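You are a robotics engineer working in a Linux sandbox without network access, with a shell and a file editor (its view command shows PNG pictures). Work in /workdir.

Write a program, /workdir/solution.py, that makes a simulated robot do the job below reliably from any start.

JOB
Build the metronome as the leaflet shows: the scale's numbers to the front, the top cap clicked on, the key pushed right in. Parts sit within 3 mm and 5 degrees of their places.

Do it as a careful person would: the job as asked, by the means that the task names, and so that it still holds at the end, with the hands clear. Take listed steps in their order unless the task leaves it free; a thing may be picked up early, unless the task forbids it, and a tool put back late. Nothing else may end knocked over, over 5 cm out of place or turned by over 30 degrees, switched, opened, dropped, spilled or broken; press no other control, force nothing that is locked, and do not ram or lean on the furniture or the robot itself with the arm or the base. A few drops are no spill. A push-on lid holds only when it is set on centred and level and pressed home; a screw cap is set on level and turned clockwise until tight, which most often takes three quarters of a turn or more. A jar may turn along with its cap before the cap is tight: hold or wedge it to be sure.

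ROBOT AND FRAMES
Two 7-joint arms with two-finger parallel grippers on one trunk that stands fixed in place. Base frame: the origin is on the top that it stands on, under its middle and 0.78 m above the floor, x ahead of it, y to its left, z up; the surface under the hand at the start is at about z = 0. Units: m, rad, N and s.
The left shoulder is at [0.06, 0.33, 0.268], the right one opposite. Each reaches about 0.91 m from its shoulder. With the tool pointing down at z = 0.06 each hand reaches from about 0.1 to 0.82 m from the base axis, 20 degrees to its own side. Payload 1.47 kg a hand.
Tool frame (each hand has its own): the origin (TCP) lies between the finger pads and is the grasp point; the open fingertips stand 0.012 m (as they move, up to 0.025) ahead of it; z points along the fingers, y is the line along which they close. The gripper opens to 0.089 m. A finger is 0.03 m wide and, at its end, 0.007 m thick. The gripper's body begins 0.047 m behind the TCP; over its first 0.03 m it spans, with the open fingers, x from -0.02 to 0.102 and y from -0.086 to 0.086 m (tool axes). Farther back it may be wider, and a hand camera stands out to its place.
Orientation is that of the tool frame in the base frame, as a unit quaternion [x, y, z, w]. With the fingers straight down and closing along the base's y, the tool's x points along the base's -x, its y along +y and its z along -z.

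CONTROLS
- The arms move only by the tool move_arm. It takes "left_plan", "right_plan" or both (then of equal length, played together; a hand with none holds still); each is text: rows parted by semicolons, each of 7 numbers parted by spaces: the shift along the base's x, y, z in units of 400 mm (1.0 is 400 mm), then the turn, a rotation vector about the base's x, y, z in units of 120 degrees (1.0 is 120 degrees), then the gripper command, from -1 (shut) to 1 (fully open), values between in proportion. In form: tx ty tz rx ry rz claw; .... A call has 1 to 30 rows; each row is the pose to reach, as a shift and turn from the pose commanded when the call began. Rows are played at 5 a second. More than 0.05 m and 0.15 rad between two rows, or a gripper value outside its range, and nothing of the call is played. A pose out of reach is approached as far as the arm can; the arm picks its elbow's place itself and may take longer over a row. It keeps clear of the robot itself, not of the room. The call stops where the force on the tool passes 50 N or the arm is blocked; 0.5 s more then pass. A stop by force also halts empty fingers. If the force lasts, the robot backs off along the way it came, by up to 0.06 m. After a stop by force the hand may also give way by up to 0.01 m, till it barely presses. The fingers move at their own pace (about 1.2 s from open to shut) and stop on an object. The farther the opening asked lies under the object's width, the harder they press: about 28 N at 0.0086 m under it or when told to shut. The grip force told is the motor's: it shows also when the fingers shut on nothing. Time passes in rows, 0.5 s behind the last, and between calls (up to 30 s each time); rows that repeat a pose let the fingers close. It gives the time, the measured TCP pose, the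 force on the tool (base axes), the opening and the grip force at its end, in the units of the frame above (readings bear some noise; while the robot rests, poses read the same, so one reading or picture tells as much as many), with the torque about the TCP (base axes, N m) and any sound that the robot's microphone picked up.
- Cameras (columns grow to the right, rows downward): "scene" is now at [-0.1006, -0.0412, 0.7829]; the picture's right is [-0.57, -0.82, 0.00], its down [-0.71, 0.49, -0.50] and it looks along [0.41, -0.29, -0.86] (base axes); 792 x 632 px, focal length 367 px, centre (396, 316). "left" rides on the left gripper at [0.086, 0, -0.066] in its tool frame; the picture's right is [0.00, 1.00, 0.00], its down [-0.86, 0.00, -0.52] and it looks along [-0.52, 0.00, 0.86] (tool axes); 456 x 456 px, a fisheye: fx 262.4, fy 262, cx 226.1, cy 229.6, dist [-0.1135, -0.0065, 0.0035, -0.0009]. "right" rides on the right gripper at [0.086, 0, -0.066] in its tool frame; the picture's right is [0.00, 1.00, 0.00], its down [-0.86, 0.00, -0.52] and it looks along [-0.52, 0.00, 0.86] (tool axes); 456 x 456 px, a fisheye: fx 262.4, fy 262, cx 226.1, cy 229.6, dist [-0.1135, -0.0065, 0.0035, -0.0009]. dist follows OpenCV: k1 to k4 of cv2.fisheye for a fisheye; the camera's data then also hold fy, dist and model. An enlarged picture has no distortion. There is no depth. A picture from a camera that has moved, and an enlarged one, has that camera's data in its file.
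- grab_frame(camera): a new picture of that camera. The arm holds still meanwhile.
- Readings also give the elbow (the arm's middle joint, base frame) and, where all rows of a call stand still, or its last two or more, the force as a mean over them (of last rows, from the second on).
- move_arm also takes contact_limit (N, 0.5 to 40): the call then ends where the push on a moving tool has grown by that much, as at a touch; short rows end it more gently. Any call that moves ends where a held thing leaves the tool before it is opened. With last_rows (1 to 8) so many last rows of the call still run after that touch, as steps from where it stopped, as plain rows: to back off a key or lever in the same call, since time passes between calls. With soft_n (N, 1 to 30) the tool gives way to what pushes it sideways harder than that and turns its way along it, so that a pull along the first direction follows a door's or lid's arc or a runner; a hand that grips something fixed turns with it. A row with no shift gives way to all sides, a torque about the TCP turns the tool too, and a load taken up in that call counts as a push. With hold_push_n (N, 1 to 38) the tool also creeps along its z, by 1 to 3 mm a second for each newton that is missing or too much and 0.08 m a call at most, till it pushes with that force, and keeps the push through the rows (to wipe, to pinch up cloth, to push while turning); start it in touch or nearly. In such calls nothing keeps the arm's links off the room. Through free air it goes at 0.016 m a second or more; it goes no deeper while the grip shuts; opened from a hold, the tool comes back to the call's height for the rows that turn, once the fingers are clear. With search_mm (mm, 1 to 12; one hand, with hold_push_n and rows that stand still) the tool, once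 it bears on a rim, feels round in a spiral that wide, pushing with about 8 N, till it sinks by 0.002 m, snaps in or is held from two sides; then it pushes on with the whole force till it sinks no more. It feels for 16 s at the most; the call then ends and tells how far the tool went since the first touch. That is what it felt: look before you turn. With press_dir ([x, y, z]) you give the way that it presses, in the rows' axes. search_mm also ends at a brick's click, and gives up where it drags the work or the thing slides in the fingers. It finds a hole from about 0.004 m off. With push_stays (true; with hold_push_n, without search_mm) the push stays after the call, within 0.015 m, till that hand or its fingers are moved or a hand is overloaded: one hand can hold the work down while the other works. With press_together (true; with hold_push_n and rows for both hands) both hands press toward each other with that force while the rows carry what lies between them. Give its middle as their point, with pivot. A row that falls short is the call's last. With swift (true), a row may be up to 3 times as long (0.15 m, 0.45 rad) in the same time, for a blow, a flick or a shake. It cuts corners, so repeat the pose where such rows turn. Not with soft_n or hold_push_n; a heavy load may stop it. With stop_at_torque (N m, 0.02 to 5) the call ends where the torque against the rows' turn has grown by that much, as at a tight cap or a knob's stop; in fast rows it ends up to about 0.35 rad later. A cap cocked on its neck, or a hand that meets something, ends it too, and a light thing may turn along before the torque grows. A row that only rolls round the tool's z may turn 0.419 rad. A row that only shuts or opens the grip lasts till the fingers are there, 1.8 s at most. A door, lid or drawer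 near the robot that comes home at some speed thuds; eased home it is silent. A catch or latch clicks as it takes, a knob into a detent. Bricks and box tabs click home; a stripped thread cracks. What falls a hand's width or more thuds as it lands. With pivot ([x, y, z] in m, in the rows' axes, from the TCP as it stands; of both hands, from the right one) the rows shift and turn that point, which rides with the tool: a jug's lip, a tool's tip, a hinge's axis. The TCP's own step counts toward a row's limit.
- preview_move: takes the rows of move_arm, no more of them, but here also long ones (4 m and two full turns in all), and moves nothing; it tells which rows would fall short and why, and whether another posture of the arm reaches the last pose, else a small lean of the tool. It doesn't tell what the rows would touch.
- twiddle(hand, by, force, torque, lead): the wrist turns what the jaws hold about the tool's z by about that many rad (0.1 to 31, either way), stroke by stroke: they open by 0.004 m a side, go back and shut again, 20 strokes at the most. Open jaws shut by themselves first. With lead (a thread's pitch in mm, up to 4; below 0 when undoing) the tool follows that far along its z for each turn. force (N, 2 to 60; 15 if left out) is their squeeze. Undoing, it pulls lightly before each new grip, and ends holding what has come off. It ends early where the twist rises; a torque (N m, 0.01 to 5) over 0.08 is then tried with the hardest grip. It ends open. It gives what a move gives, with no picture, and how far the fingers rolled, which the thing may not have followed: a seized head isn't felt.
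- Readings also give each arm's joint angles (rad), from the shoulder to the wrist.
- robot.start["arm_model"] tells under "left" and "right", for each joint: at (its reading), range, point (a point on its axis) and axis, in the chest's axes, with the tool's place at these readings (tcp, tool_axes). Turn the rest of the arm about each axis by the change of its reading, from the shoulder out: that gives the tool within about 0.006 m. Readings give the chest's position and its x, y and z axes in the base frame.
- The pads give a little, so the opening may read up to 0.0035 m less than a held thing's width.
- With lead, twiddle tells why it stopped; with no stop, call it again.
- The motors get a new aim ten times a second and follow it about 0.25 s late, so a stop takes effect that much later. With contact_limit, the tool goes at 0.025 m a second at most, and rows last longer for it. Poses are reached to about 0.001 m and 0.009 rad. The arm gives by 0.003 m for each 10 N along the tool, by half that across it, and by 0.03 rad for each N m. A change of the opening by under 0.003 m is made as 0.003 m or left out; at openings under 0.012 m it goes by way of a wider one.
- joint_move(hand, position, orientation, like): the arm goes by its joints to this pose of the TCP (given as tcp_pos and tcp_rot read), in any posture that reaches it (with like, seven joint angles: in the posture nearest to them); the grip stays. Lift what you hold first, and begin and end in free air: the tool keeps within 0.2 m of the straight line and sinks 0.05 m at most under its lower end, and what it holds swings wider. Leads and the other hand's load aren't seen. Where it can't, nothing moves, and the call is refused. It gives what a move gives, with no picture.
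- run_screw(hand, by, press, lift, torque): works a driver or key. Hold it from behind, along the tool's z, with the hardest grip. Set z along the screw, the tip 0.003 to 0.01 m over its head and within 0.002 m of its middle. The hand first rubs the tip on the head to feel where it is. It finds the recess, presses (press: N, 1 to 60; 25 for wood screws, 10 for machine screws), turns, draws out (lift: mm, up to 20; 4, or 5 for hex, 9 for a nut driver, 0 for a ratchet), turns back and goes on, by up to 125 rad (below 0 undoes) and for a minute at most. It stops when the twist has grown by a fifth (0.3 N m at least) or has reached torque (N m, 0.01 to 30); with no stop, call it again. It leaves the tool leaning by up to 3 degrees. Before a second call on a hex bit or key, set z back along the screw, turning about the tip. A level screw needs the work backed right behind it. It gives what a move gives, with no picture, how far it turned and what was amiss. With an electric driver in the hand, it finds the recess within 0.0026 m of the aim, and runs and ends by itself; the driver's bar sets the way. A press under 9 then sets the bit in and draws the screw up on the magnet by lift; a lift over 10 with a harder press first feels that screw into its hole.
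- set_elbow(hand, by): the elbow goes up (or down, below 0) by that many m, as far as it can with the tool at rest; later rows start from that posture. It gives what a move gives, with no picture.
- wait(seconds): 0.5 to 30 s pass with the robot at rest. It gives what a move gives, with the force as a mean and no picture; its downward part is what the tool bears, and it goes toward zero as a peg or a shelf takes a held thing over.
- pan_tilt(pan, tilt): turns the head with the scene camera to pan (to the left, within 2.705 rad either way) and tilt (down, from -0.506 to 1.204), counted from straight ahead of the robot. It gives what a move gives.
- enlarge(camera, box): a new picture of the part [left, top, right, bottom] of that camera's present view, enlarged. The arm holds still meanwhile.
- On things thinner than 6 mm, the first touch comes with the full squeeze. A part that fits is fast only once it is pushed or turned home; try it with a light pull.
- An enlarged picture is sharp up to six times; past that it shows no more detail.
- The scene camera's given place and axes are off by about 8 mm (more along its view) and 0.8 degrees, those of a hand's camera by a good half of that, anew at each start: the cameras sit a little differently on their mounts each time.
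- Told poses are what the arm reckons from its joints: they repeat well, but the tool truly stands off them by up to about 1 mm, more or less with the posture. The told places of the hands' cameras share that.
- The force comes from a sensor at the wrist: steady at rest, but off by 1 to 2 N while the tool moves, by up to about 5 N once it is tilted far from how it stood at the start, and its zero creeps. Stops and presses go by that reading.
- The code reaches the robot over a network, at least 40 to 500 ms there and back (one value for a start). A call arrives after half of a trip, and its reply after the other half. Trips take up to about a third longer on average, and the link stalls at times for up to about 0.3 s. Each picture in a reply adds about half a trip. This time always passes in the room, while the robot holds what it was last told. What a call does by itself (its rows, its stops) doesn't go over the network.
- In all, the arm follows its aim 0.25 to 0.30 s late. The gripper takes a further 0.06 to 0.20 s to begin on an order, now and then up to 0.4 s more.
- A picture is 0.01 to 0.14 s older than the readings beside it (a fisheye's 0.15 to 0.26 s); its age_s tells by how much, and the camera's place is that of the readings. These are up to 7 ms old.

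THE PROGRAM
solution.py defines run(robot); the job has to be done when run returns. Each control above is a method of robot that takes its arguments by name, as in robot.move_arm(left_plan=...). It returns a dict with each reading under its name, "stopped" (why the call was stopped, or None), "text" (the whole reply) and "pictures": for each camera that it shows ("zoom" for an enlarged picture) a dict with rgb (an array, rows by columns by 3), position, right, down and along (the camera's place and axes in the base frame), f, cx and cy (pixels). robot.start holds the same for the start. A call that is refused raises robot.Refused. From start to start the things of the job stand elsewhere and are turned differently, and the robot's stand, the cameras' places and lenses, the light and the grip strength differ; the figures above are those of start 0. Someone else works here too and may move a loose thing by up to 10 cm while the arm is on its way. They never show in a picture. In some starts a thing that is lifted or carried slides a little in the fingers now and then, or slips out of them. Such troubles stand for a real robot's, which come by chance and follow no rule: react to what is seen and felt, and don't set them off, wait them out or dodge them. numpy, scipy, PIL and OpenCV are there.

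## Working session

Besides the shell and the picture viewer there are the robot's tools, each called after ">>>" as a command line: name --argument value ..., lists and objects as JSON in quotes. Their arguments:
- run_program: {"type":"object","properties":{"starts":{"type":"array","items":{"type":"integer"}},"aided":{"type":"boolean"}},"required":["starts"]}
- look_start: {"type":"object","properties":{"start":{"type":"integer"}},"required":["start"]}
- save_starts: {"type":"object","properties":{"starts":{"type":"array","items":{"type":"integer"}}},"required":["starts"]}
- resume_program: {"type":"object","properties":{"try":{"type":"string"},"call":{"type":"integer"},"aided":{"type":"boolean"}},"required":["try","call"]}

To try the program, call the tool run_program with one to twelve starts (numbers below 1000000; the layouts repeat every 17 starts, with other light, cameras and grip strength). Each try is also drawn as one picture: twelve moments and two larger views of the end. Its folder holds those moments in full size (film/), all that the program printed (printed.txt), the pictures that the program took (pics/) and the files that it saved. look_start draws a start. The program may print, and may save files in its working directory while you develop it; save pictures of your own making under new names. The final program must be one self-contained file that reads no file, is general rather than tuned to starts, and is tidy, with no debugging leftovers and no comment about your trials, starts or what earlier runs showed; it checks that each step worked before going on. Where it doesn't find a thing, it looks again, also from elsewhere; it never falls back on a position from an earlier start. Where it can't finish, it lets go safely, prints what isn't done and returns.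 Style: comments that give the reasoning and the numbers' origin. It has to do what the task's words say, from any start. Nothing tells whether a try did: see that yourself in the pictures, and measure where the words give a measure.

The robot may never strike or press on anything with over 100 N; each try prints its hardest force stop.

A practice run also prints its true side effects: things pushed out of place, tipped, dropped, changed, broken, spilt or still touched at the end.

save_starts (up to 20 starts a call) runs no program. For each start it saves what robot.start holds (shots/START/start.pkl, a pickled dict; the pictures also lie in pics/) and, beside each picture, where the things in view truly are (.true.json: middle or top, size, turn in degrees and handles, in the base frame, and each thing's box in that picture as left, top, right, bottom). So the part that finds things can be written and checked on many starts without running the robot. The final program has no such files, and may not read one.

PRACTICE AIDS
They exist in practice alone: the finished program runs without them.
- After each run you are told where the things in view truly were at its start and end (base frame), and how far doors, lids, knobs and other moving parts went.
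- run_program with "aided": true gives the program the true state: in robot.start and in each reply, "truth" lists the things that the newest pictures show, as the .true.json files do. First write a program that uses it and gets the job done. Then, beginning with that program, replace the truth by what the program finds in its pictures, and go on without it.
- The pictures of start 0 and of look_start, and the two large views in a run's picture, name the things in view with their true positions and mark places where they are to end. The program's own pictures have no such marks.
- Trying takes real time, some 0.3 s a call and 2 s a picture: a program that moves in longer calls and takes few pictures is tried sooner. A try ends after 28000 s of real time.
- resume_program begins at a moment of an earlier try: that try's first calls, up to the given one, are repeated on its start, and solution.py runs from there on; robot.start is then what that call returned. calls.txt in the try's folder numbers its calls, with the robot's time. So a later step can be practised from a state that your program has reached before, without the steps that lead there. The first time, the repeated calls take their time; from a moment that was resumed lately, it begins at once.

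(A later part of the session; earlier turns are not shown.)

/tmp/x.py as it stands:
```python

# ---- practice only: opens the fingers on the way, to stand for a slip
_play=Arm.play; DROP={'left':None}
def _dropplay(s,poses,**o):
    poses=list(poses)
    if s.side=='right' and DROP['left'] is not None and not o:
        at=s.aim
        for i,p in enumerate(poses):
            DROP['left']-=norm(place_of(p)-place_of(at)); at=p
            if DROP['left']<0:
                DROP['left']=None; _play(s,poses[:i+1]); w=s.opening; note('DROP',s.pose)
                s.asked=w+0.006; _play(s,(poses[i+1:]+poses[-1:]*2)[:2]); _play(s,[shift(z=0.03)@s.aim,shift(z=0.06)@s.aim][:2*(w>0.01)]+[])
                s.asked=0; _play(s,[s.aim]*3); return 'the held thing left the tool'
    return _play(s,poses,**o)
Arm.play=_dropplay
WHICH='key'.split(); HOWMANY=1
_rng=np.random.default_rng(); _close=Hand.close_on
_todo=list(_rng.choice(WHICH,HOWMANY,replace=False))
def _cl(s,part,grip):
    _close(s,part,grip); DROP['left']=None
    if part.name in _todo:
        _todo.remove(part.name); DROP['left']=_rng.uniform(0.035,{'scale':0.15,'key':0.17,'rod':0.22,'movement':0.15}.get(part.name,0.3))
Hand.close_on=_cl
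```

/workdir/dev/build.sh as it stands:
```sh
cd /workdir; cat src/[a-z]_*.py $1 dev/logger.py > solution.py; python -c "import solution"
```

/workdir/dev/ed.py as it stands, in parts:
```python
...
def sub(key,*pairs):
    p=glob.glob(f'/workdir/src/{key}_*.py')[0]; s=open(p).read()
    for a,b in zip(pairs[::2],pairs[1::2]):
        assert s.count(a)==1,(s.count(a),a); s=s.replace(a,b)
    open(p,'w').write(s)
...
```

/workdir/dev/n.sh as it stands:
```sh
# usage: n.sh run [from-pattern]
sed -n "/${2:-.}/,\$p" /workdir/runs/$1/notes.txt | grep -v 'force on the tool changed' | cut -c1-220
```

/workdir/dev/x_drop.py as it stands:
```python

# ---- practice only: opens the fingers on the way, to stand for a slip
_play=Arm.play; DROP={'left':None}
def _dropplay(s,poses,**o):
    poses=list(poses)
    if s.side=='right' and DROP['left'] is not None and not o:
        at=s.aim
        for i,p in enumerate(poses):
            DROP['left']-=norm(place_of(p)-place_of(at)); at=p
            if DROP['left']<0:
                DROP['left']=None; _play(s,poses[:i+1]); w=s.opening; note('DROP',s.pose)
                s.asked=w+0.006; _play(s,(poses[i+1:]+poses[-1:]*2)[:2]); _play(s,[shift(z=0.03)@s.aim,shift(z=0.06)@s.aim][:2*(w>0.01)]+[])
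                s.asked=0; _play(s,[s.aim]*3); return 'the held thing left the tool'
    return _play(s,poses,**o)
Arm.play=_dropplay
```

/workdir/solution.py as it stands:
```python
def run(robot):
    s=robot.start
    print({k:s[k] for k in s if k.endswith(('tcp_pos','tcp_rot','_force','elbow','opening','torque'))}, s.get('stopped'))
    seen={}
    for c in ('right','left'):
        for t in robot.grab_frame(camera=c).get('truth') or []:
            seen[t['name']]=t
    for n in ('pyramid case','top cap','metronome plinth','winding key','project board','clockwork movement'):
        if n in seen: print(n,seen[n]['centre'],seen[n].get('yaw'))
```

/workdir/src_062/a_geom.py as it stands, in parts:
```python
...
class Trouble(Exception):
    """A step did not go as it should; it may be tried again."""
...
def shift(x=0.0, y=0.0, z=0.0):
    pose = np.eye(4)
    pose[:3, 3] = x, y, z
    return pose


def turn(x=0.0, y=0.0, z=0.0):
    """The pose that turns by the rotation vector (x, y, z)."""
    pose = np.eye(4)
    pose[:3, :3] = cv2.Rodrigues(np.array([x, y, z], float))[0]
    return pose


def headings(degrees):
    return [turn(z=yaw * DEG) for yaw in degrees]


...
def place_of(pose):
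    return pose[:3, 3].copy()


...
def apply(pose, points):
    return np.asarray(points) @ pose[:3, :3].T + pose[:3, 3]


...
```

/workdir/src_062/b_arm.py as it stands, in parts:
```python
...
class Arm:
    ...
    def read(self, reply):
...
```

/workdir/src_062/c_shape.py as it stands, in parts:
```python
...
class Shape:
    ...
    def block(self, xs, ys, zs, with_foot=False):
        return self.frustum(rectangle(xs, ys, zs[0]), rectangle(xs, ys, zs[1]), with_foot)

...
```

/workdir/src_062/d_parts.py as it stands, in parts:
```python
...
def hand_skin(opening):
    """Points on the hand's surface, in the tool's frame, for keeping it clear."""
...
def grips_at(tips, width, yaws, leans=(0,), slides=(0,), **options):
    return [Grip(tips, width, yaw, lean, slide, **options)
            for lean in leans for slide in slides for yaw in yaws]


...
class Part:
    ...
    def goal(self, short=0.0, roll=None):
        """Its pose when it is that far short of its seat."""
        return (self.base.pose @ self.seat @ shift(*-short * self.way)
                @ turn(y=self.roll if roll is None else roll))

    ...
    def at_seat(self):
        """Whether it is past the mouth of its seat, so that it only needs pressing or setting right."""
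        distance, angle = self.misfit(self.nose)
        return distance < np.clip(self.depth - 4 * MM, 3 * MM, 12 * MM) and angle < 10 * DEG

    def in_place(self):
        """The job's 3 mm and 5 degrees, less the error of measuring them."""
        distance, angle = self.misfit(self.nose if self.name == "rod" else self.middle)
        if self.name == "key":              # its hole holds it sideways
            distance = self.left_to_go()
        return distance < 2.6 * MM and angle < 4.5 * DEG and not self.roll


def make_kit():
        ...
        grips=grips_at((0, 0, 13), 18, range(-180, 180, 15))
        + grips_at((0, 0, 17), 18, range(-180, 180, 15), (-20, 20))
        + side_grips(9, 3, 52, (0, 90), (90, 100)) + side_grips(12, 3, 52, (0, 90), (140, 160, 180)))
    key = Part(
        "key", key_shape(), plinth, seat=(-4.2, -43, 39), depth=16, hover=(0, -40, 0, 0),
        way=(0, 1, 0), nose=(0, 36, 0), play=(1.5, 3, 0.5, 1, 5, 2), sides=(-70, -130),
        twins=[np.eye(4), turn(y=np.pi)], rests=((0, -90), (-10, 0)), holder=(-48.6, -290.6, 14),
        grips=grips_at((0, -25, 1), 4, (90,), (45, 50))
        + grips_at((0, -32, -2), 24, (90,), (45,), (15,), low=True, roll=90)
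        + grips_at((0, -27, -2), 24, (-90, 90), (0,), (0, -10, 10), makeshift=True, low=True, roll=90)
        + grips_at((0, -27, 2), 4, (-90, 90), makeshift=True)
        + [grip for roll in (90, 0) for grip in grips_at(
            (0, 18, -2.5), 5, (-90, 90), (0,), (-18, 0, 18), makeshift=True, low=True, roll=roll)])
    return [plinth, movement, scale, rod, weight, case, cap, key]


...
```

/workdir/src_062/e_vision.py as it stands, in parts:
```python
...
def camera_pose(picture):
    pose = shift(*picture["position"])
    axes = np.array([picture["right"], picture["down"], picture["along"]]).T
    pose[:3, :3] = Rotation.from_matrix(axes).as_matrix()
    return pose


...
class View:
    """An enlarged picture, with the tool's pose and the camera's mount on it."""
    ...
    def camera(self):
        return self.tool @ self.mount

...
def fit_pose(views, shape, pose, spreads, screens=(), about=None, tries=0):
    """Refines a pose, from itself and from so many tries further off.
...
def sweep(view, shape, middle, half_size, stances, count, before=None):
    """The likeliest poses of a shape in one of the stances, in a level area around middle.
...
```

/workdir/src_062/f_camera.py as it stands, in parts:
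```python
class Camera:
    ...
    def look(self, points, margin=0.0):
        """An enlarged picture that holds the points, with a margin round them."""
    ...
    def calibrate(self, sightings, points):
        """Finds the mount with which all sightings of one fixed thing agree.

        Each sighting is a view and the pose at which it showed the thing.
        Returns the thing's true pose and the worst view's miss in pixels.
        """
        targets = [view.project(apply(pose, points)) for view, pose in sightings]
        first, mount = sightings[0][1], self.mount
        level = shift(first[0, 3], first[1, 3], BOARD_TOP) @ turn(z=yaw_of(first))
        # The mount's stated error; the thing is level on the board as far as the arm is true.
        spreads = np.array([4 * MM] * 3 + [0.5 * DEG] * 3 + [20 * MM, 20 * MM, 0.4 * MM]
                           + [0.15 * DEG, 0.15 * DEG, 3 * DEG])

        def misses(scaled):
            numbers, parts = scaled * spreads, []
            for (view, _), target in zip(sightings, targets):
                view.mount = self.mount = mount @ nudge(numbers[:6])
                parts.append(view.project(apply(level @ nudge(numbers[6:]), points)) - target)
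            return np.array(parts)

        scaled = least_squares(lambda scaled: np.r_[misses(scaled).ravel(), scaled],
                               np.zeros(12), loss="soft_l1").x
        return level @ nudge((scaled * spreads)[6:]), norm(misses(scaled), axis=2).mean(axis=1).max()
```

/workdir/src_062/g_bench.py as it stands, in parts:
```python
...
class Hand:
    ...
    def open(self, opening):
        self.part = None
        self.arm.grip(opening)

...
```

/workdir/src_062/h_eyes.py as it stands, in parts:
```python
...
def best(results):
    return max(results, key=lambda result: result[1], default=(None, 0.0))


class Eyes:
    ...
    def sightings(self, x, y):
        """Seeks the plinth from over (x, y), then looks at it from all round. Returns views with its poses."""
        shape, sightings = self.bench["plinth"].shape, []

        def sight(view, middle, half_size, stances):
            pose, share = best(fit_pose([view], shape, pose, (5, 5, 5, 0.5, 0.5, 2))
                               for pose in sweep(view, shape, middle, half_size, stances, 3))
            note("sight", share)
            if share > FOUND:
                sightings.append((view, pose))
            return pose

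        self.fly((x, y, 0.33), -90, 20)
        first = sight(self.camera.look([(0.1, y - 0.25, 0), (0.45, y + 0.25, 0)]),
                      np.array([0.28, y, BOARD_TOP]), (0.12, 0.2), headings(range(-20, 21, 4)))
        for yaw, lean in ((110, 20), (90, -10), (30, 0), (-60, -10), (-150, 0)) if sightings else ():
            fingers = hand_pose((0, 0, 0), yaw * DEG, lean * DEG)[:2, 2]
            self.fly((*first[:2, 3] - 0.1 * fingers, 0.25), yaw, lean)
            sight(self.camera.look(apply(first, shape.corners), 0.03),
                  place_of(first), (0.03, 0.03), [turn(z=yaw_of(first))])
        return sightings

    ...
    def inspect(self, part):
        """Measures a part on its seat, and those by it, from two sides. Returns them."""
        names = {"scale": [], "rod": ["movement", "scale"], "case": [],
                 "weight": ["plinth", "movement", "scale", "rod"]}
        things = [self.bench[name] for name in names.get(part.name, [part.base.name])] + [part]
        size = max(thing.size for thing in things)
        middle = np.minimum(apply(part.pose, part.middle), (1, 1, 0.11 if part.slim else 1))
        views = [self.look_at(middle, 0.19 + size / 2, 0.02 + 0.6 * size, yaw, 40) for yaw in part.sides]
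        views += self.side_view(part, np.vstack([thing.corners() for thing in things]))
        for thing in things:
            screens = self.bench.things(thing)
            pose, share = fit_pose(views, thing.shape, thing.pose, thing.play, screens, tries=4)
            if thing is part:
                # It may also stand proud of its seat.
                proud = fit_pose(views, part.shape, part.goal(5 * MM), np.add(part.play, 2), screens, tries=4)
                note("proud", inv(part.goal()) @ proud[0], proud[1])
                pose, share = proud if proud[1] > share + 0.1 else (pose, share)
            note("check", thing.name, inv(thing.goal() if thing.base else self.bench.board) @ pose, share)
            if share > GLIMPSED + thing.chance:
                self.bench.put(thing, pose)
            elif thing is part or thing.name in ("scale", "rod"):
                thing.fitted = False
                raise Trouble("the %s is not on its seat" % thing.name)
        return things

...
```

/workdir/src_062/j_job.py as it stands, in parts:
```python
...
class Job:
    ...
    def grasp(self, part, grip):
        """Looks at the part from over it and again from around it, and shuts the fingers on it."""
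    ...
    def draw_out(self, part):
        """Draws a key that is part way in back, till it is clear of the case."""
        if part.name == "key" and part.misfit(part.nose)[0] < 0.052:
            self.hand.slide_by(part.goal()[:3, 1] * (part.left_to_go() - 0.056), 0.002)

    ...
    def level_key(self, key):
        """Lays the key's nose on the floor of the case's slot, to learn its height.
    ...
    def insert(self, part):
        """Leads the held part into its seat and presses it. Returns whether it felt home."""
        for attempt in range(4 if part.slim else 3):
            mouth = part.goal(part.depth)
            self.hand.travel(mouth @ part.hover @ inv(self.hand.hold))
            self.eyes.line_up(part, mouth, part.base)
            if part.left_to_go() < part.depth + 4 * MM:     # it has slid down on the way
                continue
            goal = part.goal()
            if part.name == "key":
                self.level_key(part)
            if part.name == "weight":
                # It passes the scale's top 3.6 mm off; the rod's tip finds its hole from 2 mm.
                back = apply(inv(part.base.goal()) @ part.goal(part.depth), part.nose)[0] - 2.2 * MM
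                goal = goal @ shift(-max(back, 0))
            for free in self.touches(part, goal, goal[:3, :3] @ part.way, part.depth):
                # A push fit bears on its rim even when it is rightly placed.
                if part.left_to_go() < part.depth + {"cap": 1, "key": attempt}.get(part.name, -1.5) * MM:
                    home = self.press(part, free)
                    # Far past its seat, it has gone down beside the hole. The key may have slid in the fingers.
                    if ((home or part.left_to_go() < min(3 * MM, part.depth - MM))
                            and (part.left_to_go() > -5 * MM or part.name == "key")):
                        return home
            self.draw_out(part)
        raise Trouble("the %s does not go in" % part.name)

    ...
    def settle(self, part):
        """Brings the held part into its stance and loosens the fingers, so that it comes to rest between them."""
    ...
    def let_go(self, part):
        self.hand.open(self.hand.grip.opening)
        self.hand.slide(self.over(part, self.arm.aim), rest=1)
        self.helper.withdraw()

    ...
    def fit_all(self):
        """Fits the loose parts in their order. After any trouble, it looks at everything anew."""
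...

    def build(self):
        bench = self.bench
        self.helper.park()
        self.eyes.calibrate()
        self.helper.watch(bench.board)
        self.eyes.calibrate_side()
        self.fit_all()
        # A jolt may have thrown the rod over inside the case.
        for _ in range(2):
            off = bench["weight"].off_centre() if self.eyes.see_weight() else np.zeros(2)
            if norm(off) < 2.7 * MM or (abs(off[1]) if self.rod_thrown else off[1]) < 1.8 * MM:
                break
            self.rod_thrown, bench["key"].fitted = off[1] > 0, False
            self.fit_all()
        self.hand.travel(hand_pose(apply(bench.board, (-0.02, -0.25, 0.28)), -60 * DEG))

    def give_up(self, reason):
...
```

```bash
cd /workdir && cat dev/ed.py && python - <<'E'
exec(open('dev/ed.py').read())
sub('h','''        def sight(view, middle, half_size, stances):
            pose, share = best(fit_pose([view], shape, pose, (5, 5, 5, 0.5, 0.5, 2))
                               for pose in sweep(view, shape, middle, half_size, stances, 3))''',
'''        def sight(view, middles, half_size, stances):
            pose, share = best(fit_pose([view], shape, pose, (5, 5, 5, 0.5, 0.5, 2)) for middle in middles
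                               for pose in sweep(view, shape, middle, half_size, stances, 3))''',
'''        first = sight(self.camera.look([(0.1, y - 0.25, 0), (0.45, y + 0.25, 0)]),
                      np.array([0.28, y, BOARD_TOP]), (0.12, 0.2), headings(range(-20, 21, 4)))''',
'''        # The mount's error is greatest along the view, which makes the plinth seem higher or lower.
        middles = np.array([(0.28, y, BOARD_TOP + off * MM) for off in range(-24, 25, 12)])
        first = sight(self.camera.look([(0.1, y - 0.25, 0), (0.45, y + 0.25, 0)]),
                      middles, (0.12, 0.2), headings(range(-20, 21, 4)))''',
'''place_of(first), (0.03, 0.03), [turn''','''[place_of(first)], (0.04, 0.04), [turn''')
sub('f','''        spreads = np.array([4 * MM] * 3 + [0.5 * DEG] * 3 + [20 * MM, 20 * MM, 0.4 * MM]
                           + [0.15 * DEG, 0.15 * DEG, 3 * DEG])''',
'''        spreads = np.array([4, 4, 8, 0.5, 0.5, 0.5, 20, 20, 0.4, 0.15, 0.15, 3]) * np.repeat([MM, DEG] * 2, 3)''')
sub('d','''        + grips_at((0, -32, -2), 24, (90,), (45,), (15,), low=True, roll=90)''',
'''        + grips_at((0, -31.5, -2), 24, (90,), (52,), (15,), low=True, roll=90)''',
'''        return distance < np.clip(self.depth - 4 * MM, 3 * MM, 12 * MM) and angle < 10 * DEG''',
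'''        # The case may ride on the plinth's corner blocks.
        reach = 10 * MM if self.name == "case" else np.clip(self.depth - 4 * MM, 3 * MM, 12 * MM)
        return distance < reach and angle < 10 * DEG''')
sub('j','''                self.level_key(part)
''','''                self.level_key(part)
                skin = apply(goal @ inv(self.hand.hold), hand_skin(self.hand.width))
                if self.bench.gap(skin[skin[:, 2] > 0.1], CLEAR, part) < 6 * MM:
                    self.draw_out(part)
                    raise Trouble("the key has swung so far that the camera would meet the case")
''',
'''        self.fit_all()
        # A jolt may''','''        self.fit_all()
        # The key's push may have shifted the case.
        self.eyes.inspect(bench["case"])
        bench["case"].fitted = bench["case"].in_place()
        self.fit_all()
        # A jolt may''')
E
sh dev/build.sh; grep -h "check case" runs/0[45]*/notes.txt | awk '{print $NF}' | sort -n | head -5 | tr '\n' ' '; grep -h "sag" runs/0[45]*/notes.txt | awk '{print $3}' | sort -n | tr '\n' ' '
```

```text
import glob
def sub(key,*pairs):
    p=glob.glob(f'/workdir/src/{key}_*.py')[0]; s=open(p).read()
    for a,b in zip(pairs[::2],pairs[1::2]):
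        assert s.count(a)==1,(s.count(a),a); s=s.replace(a,b)
    open(p,'w').write(s)
def between(key,a,b,new):
    p=glob.glob(f'/workdir/src/{key}_*.py')[0]; s=open(p).read()
    i=s.index(a); j=s.index(b,i+1) if b else len(s)
    open(p,'w').write(s[:i]+new+s[j:])
0.54 0.54 0.56 0.57 0.58 -4.58 -4.55 -4.37 -4.30 -3.88 -3.70 -0.35 -0.31 -0.24 -0.17 -0.08 -0.02 0.04 0.07 0.11 0.17 0.22 0.23 0.33 0.38 0.49 0.60 0.65 0.81 1.09 3.05 3.05 
```

>>> save_starts --starts '[3007]'

```text
shots/3007: start.pkl, pics/000_scene.true.json, pics/000_right.true.json, pics/000_left.true.json
```

```bash
cd /workdir && cat > dev/x_case.py <<'E'

def _tail(robot):
    import pickle, json
    now=robot.start; robot.start=pickle.load(open('/workdir/shots/3007/start.pkl','rb'))
    j=Job(robot); b=j.bench; cam=j.eyes.camera
    def view(n):
        p=json.load(open('/workdir/runs/063_start3007/pics/%03d_zoom.json'%n)); p['rgb']=cv2.imread('/workdir/runs/063_start3007/pics/%03d_zoom.png'%n)[...,::-1].copy()
        tool=camera_pose(p)@inv(cam.told_mount); j.arm.pose=tool
        return View(p,tool,cam.mount,cam.arms)
    vs=iter([9,13,16,18,21,23]); cam.look=lambda *a:(lambda v:(setattr(v,'call',0),setattr(v,'opening',0.089),v)[-1])(view(next(vs))); j.eyes.fly=lambda *a:0
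    j.eyes.calibrate(); del cam.look
    for a in (j.arm,j.helper.arm): a.read(robot.wait(seconds=0.5)); a.aim=a.pose
    j.helper.arm.asked=0
    b['plinth'].pose=b.board@shift(y=0.006)@turn(z=-1*DEG)
    for p in b.kit[1:]: p.pose=p.goal(); p.fitted=True; p.tries=p.presses=1
    j.eyes.inspect(b['key'])
    j.helper.park=j.eyes.calibrate=j.eyes.calibrate_side=j.helper.watch=lambda *a:0
    try: j.build(); print('built')
    except Trouble as r: j.give_up(r)
_run=_tail
E
sh dev/build.sh; cat dev/x_case.py >> solution.py
```

```text
(no output)
```

>>> resume_program --try "063_start3007" --call 636 --aided true

```text
start 3007: the program ran to its end; ended at 1752 s after 114 calls; force stops 0; side effects: none; picture: runs/066_start3007/film.png
truly, at the start (base frame, m): clockwork movement middle [0.258, -0.047, 0.028], turned -159.0 degrees; tempo scale middle [0.309, -0.175, 0.083], turned -90.0 degrees; pendulum rod middle [0.302, -0.103, 0.086], turned -90.0 degrees; sliding weight middle [0.264, -0.199, 0.016], turned -72.0 degrees; pyramid case middle [0.265, -0.463, 0.1], turned 80.0 degrees; winding key middle [0.212, -0.601, 0.022], turned -90.0 degrees; top cap middle [0.297, -0.595, 0.022], turned -90.0 degrees; mug middle [0.588, -0.119, 0.588], turned -95.0 degrees; desk calculator seven button middle [0.546, -0.265, 0.561], slid to -0.0 (shut 0.0, open 0.003); desk calculator eight button middle [0.572, -0.26, 0.561], slid to -0.0 (shut 0.0, open 0.003); desk calculator four button middle [0.551, -0.29, 0.561], slid to -0.0 (shut 0.0, open 0.003); desk calculator nine button middle [0.597, -0.255, 0.561], slid to -0.0 (shut 0.0, open 0.003); desk calculator middle [0.588, -0.275, 0.549], turned 11.0 degrees; desk calculator five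 button middle [0.577, -0.285, 0.561], slid to -0.0 (shut 0.0, open 0.003); bench lamp middle [0.501, 0.01, 0.228], turned -90.0 degrees; desk calculator divide button middle [0.623, -0.25, 0.561], slid to -0.0 (shut 0.0, open 0.003)
truly, at the end (base frame, m): clockwork movement middle [0.257, -0.304, 0.044], turned -92.0 degrees; tempo scale middle [0.255, -0.303, 0.127], turned -92.0 degrees; pendulum rod middle [0.236, -0.303, 0.115], turned -129.0 degrees; sliding weight middle [0.235, -0.302, 0.135], turned 95.0 degrees; pyramid case middle [0.256, -0.296, 0.119], turned -93.0 degrees; winding key middle [0.253, -0.348, 0.048], turned -91.0 degrees; top cap middle [0.243, -0.291, 0.221], turned -93.0 degrees; rechargeable battery middle [0.6, 0.109, 0.547], turned -82.0 degrees; buttons jar middle [0.55, -0.56, 0.584], turned -143.0 degrees; ultrasonic cleaner lid middle [0.497, -0.66, 0.124], turned to -0.0 degrees (shut 0.0, open 100.0); battery tester middle [0.585, 0.037, 0.563], turned 5.0 degrees; leaflet middle [0.45, -0.31, 0.154], turned -90.0 degrees; rechargeable battery middle [0.565, -0.414, 0.547], turned -120.0 degrees; cell phone middle [0.587, 0.013, 0.545], turned -77.0 degrees; metronome plinth middle [0.259, -0.304, 0.023], turned -91.0 degrees; buttons jar cap middle [0.55, -0.56, 0.623], turned -143.0 degrees
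truly, parts that move: desk calculator seven button slides from 0 (shut) to 3 (open) mm: -0 at the start, -0 to -0 on the way, -0 at the end; desk calculator eight button slides from 0 (shut) to 3 (open) mm: -0 at the start, -0 to -0 on the way, -0 at the end; desk calculator four button slides from 0 (shut) to 3 (open) mm: -0 at the start, -0 to -0 on the way, -0 at the end; desk calculator nine button slides from 0 (shut) to 3 (open) mm: -0 at the start, -0 to -0 on the way, -0 at the end; desk calculator five button slides from 0 (shut) to 3 (open) mm: -0 at the start, -0 to -0 on the way, -0 at the end; desk calculator divide button slides from 0 (shut) to 3 (open) mm: -0 at the start, -0 to -0 on the way, -0 at the end; ultrasonic cleaner lid turns from 0 (shut) to 100 (open) degrees: -0 at the start, -0 to -0 on the way, -0 at the end; desk calculator one button slides from 0 (shut) to 3 (open) mm: -0 at the start, -0 to -0 on the way, -0 at the end
Trying again: the hand can't get at the case.
Trying again: the case is not where it was.
Trying again: the case is not where it was.
Trying again: the hand can't get at the case.
Trying again: the hand can't get at the case.
Stopped: the hand can't get at the case. Not fitted: case.
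```

```bash
cd /workdir && sh dev/n.sh 065_start3007
```

```text
sed: can't read /workdir/runs/065_start3007/notes.txt: No such file or directory
```

```bash
cd /workdir && sh dev/n.sh 066_start3007 | head -50
```

```text
0 sight 0.59
0 sight 0.60
0 sight 0.59
0 sight 0.62
0 sight 0.61
0 sight 0.71
0 board [260.0 -309.3 8.2 0.0 0.0 -0.1] miss 2.39
7 check plinth [-0.4 7.0 0.2 -0.1 0.0 -0.2] 0.66
7 proud [-1.2 -1.2 1.5 -1.6 -0.2 -0.9] 0.47
7 check key [-0.5 -0.8 0.2 0.0 -0.2 -1.5] 0.40
14 proud [-2.4 2.2 4.6 -2.6 -0.5 -3.0] 0.57
14 check case [-2.5 3.8 0.1 -0.1 -0.0 -3.0] 0.48
14 TROUBLE the hand can't get at the case
20 likely plinth [0.1 7.1 0.1 -0.1 0.0 0.1] 0.28
25 likely plinth [-0.8 7.5 0.1 -0.1 0.1 -0.2] 0.36
29 likely case [-3.9 7.8 16.2 -0.1 -0.0 1.1] 0.38
29 likely plinth [0.1 5.9 0.1 -0.1 0.0 -0.3] 0.42
31 find case [-33.5 263.3 -0.2 0.4 -0.1 -177.9] 0.44
34 likely case [-5.3 6.3 16.2 -0.1 0.1 0.6] 0.44
34 find case [-5.3 6.3 16.2 -0.1 0.1 0.6] 1.00
34 likely plinth [1.2 6.5 0.1 -0.1 0.1 -0.3] 0.51
34 find plinth [1.2 6.5 0.1 -0.1 0.1 -0.3] 1.00
34 == case 0 True False
37 see case [10.6 1.5 0.1 -0.0 -0.1 -0.1] 0.39
37 TROUBLE the case is not where it was
42 likely plinth [0.6 6.7 0.1 -0.1 0.1 0.0] 0.29
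47 likely plinth [-0.1 6.9 0.1 -0.1 0.1 -1.2] 0.34
51 likely case [-3.8 7.5 16.1 -0.1 -0.0 1.5] 0.39
51 likely plinth [0.5 5.9 0.1 -0.1 0.1 -0.1] 0.38
53 find case [-33.8 263.5 -0.3 0.4 -0.1 -177.9] 0.41
56 likely case [-5.3 6.3 16.2 -0.1 0.1 0.4] 0.55
56 find case [-5.3 6.3 16.2 -0.1 0.1 0.4] 1.00
56 likely plinth [1.6 6.4 0.1 -0.1 0.1 -0.1] 0.56
56 find plinth [1.6 6.4 0.1 -0.1 0.1 -0.1] 1.00
56 == case 0 True False
59 see case [0.1 0.7 0.0 -0.0 -0.0 -1.3] 0.35
59 TROUBLE the case is not where it was
64 likely plinth [0.7 6.5 0.1 -0.1 0.1 0.1] 0.28
69 likely plinth [-0.7 6.8 0.1 -0.1 0.1 -0.2] 0.34
73 likely case [-3.5 7.8 16.1 -0.1 -0.0 1.4] 0.35
73 likely plinth [0.5 5.1 0.1 -0.1 0.1 0.1] 0.41
78 likely case [-0.9 10.3 16.1 -0.1 0.1 -3.1] 0.50
78 find case [-0.9 10.3 16.1 -0.1 0.1 -3.1] 1.00
78 likely plinth [1.2 6.3 0.1 -0.1 0.1 -0.1] 0.57
78 find plinth [1.2 6.3 0.1 -0.1 0.1 -0.1] 1.00
91 hunt case [259.4 -298.9 116.3] [256.8 -296.0 118.1] 2.89 0.58
91 TROUBLE the hand can't get at the case
96 elbow [-113.0 -197.8 472.1] [-0.6 -1.0 0.2 2.3 -0.1 1.6 1.0]
98 likely plinth [0.8 6.1 0.0 -0.1 0.1 0.4] 0.29
103 likely plinth [0.9 6.7 0.1 -0.1 0.1 0.9] 0.35
```

```bash
cd /workdir && cat runs/0[345]*/notes.txt | grep -B1 "check case" | grep -v '^--' | tr -d '[]' | awk '/proud/{p=$NF; s=$3" "$4" "$5" "$6" "$7} /check/{printf "%.2f | %s | %s %s\n", p-$NF, s, $4,$5}' | sort -n | tail -8; for n in movement scale rod weight cap key; do echo $n $(cat runs/0[345]*/notes.txt | grep -A1 " proud " | grep -B1 "check $n" | grep -v '^--' | tr -d '[]' | awk '/proud/{p=$NF; s=$4","$5} /check/{printf "%.2f:%s\n", p-$NF,s}' | sort -n | tail -6); done
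```

```text
0.03 | 1.0 -0.0 0.9 0.0 -0.0 | -0.3 -0.2
0.03 | 1.9 4.0 0.9 1.2 -0.2 | 1.7 0.2
0.03 | 2.0 -3.2 0.1 -0.7 -0.5 | 1.1 -0.7
0.04 | -0.7 0.2 0.1 0.3 0.3 | -1.3 -0.3
0.05 | 0.7 0.0 1.0 0.1 0.1 | -0.8 -0.1
0.06 | -0.0 -0.3 -0.1 0.1 -0.1 | -0.7 0.4
0.07 | 0.7 -0.7 1.3 0.1 0.2 | -0.2 -0.1
0.07 | 0.8 -0.4 -0.3 0.1 -0.1 | -1.3 -1.1
movement 0.02:0.4,1.2 0.02:0.5,0.1 0.02:0.5,1.5 0.03:0.4,1.4 0.03:0.4,1.5 0.07:0.5,1.4
scale 0.02:0.6,0.7 0.02:0.7,4.8 0.02:1.5,1.4 0.03:0.5,2.5 0.04:-0.2,3.7 0.05:2.0,1.2
rod 0.01:0.6,1.0 0.01:0.7,0.4 0.01:0.7,0.6 0.01:0.8,1.2 0.01:0.9,2.5 0.01:1.3,0.2
weight 0.03:1.1,0.8 0.03:1.2,1.0 0.04:1.3,1.0 0.05:0.4,1.1 0.06:-0.3,1.4 0.06:0.3,1.5
cap 0.04:0.6,0.4 0.04:1.0,0.7 0.04:1.7,1.5 0.05:0.4,0.5 0.06:0.6,0.7 0.07:0.9,0.3
key 0.05:0.1,-0.2 0.05:0.3,-0.8 0.06:-0.3,-0.3 0.06:-0.7,0.6 0.06:-0.8,0.2 0.07:-1.1,1.4
```

```bash
cd /workdir && python - <<'E'
exec(open('dev/ed.py').read())
sub('h','proud[1] > share + 0.1','proud[1] > share + 0.06')
sub('j','''        # The key's push may have shifted the case.
        self.eyes.inspect(bench["case"])
        bench["case"].fitted = bench["case"].in_place()
        self.fit_all()
''','''        self.right_case(bench["case"])
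''','''    def build(self):''','''    def right_case(self, case):
        """Checks the case, and sets it straight if the key's push has lifted it onto a corner block."""
        for attempt in range(3):
            self.eyes.inspect(case)
            case.fitted = case.in_place()
            if case.fitted:
                return
            if attempt < 2 and case.at_seat():
                case.astray = True
                self.grasp(case, case.grips[0])
                self.settle(case)
                self.let_go(case)
                self.bench["cap"].pose = self.bench["cap"].goal()
        raise Trouble("the case does not sit square on the plinth")

    def build(self):''')
sub('d','''        # The case may ride on the plinth's corner blocks.
        reach = 10 * MM if self.name == "case" else np.clip(self.depth - 4 * MM, 3 * MM, 12 * MM)
        return distance < reach and angle < 10 * DEG''','''        return distance < np.clip(self.depth - 4 * MM, 3 * MM, 12 * MM) and angle < 10 * DEG''')
sub('j','if attempt < 2 and case.at_seat():','if attempt < 2:')
E
sh dev/build.sh; cat dev/x_case.py >> solution.py
```

```text
(no output)
```

>>> resume_program --try "063_start3007" --call 636 --aided true

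```text
start 3007: the program ran to its end; ended at 1562 s after 39 calls; force stops 0; side effects: none; picture: runs/067_start3007/film.png
truly, at the start (base frame, m): clockwork movement middle [0.258, -0.047, 0.028], turned -159.0 degrees; tempo scale middle [0.309, -0.175, 0.083], turned -90.0 degrees; pendulum rod middle [0.302, -0.103, 0.086], turned -90.0 degrees; sliding weight middle [0.264, -0.199, 0.016], turned -72.0 degrees; pyramid case middle [0.265, -0.463, 0.1], turned 80.0 degrees; winding key middle [0.212, -0.601, 0.022], turned -90.0 degrees; top cap middle [0.297, -0.595, 0.022], turned -90.0 degrees; mug middle [0.588, -0.119, 0.588], turned -95.0 degrees; desk calculator seven button middle [0.546, -0.265, 0.561], slid to -0.0 (shut 0.0, open 0.003); desk calculator eight button middle [0.572, -0.26, 0.561], slid to -0.0 (shut 0.0, open 0.003); desk calculator four button middle [0.551, -0.29, 0.561], slid to -0.0 (shut 0.0, open 0.003); desk calculator nine button middle [0.597, -0.255, 0.561], slid to -0.0 (shut 0.0, open 0.003); desk calculator middle [0.588, -0.275, 0.549], turned 11.0 degrees; desk calculator five button middle [0.577, -0.285, 0.561], slid to -0.0 (shut 0.0, open 0.003); bench lamp middle [0.501, 0.01, 0.228], turned -90.0 degrees; desk calculator divide button middle [0.623, -0.25, 0.561], slid to -0.0 (shut 0.0, open 0.003)
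truly, at the end (base frame, m): clockwork movement middle [0.257, -0.304, 0.044], turned -90.0 degrees; pendulum rod middle [0.237, -0.303, 0.115], turned -128.0 degrees; sliding weight middle [0.236, -0.303, 0.135], turned 96.0 degrees; pyramid case middle [0.259, -0.303, 0.116], turned -90.0 degrees; winding key middle [0.255, -0.348, 0.048], turned -90.0 degrees; top cap middle [0.247, -0.303, 0.219], turned -90.0 degrees; ultrasonic cleaner lid middle [0.497, -0.66, 0.124], turned to -0.0 degrees (shut 0.0, open 100.0); ultrasonic cleaner start button middle [0.407, -0.72, 0.048], slid to -0.0 (shut 0.0, open 0.003); ultrasonic cleaner middle [0.478, -0.66, 0.06], turned -90.0 degrees; rechargeable battery middle [0.6, 0.109, 0.547], turned -82.0 degrees; leaflet middle [0.45, -0.31, 0.154], turned -90.0 degrees; metronome plinth middle [0.259, -0.304, 0.023], turned -91.0 degrees; project board middle [0.259, -0.308, 0.019], turned -90.0 degrees; battery tester middle [0.585, 0.037, 0.563], turned 5.0 degrees; silver bangle middle [0.28, -0.82, 0.006], turned 0.0 degrees; cell phone middle [0.587, 0.013, 0.545], turned -77.0 degrees
truly, parts that move: desk calculator seven button slides from 0 (shut) to 3 (open) mm: -0 at the start, -0 to -0 on the way, -0 at the end; desk calculator eight button slides from 0 (shut) to 3 (open) mm: -0 at the start, -0 to -0 on the way, -0 at the end; desk calculator four button slides from 0 (shut) to 3 (open) mm: -0 at the start, -0 to -0 on the way, -0 at the end; desk calculator nine button slides from 0 (shut) to 3 (open) mm: -0 at the start, -0 to -0 on the way, -0 at the end; desk calculator five button slides from 0 (shut) to 3 (open) mm: -0 at the start, -0 to -0 on the way, -0 at the end; desk calculator divide button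 slides from 0 (shut) to 3 (open) mm: -0 at the start, -0 to -0 on the way, -0 at the end; ultrasonic cleaner lid turns from 0 (shut) to 100 (open) degrees: -0 at the start, -0 to -0 on the way, -0 at the end; battery tester test button slides from 0 (shut) to 3 (open) mm: -0 at the start, -0 to -0 on the way, -0 at the end
built
```

```bash
cd /workdir && sh dev/n.sh 067_start3007 | head -40
```

```text
0 sight 0.59
0 sight 0.60
0 sight 0.59
0 sight 0.62
0 sight 0.61
0 sight 0.71
0 board [260.0 -309.3 8.2 0.0 0.0 -0.1] miss 2.39
7 check plinth [-0.5 7.0 0.1 -0.1 0.0 -0.0] 0.65
7 proud [-1.4 -1.2 1.7 0.7 -0.1 -0.7] 0.48
7 check key [-1.2 -0.9 0.3 -0.1 0.5 -1.0] 0.43
13 proud [-2.3 2.5 4.9 -2.6 -0.5 -3.1] 0.58
13 check case [-2.3 2.5 4.9 -2.6 -0.5 -3.1] 0.58
17 down [0.1 -0.2 -0.4 0.1 0.2 -0.1] [0.6 0.9 0.9]
22 settle [1.1 0.4 2.6 0.1 -0.3 0.1] [0.2 1.0 0.7]
33 proud [0.8 0.3 2.1 0.9 -0.0 -0.3] 0.63
33 check case [0.9 -0.0 0.0 0.1 -0.0 -0.1] 0.62
36 window [-4.2 0.4] 0.43
```

```bash
cd /workdir && cat dev/x_slip.py dev/slip.sh dev/end.py; sh dev/slip.sh "key" 1
```

```text
_rng=np.random.default_rng(); _close=Hand.close_on
_todo=list(_rng.choice(WHICH,HOWMANY,replace=False))
def _cl(s,part,grip):
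    _close(s,part,grip); DROP['left']=None
    if part.name in _todo:
        _todo.remove(part.name); DROP['left']=_rng.uniform(0.035,{'scale':0.15,'key':0.17,'rod':0.22,'movement':0.15}.get(part.name,0.3))
Hand.close_on=_cl
# usage: slip.sh "scale rod" howmany
cd /workdir; (cat dev/x_drop.py; echo "WHICH='$1'.split(); HOWMANY=$2"; cat dev/x_slip.py) > /tmp/x.py; sh dev/build.sh /tmp/x.py
# usage: end.py run-glob...  last true offsets in the plinth's frame (mm)
import sys,pickle,glob,numpy as np
N={'clockwork movement':(-2,0,44),'tempo scale':(-4,0,127),'pendulum rod':(-20,0,115.5),'sliding weight':(-20,0,135),'pyramid case':(0,0,116),'top cap':(-13,0,219),'winding key':(-4,-43,46.5)}
for g in sys.argv[1:]:
  for r in sorted(glob.glob(f'/workdir/runs/{g}/log.pkl')):
    T={t['name']:t for c in pickle.load(open(r,'rb')) for t in c[2].get('truth',[])}
    if 'metronome plinth' not in T: continue
    P=T['metronome plinth']; a=-np.radians(P['yaw']+90); R=np.array([[np.cos(a),-np.sin(a),0],[np.sin(a),np.cos(a),0],[0,0,1]])
    print(r.split('/')[-2],' '.join('%s(%.1f,%.1f)'%(n.split()[1][:3],*(R@(np.array(T[n]['centre'])-[*P['centre'][:2],0])*1000-s)[:2]) for n,s in N.items()))
```

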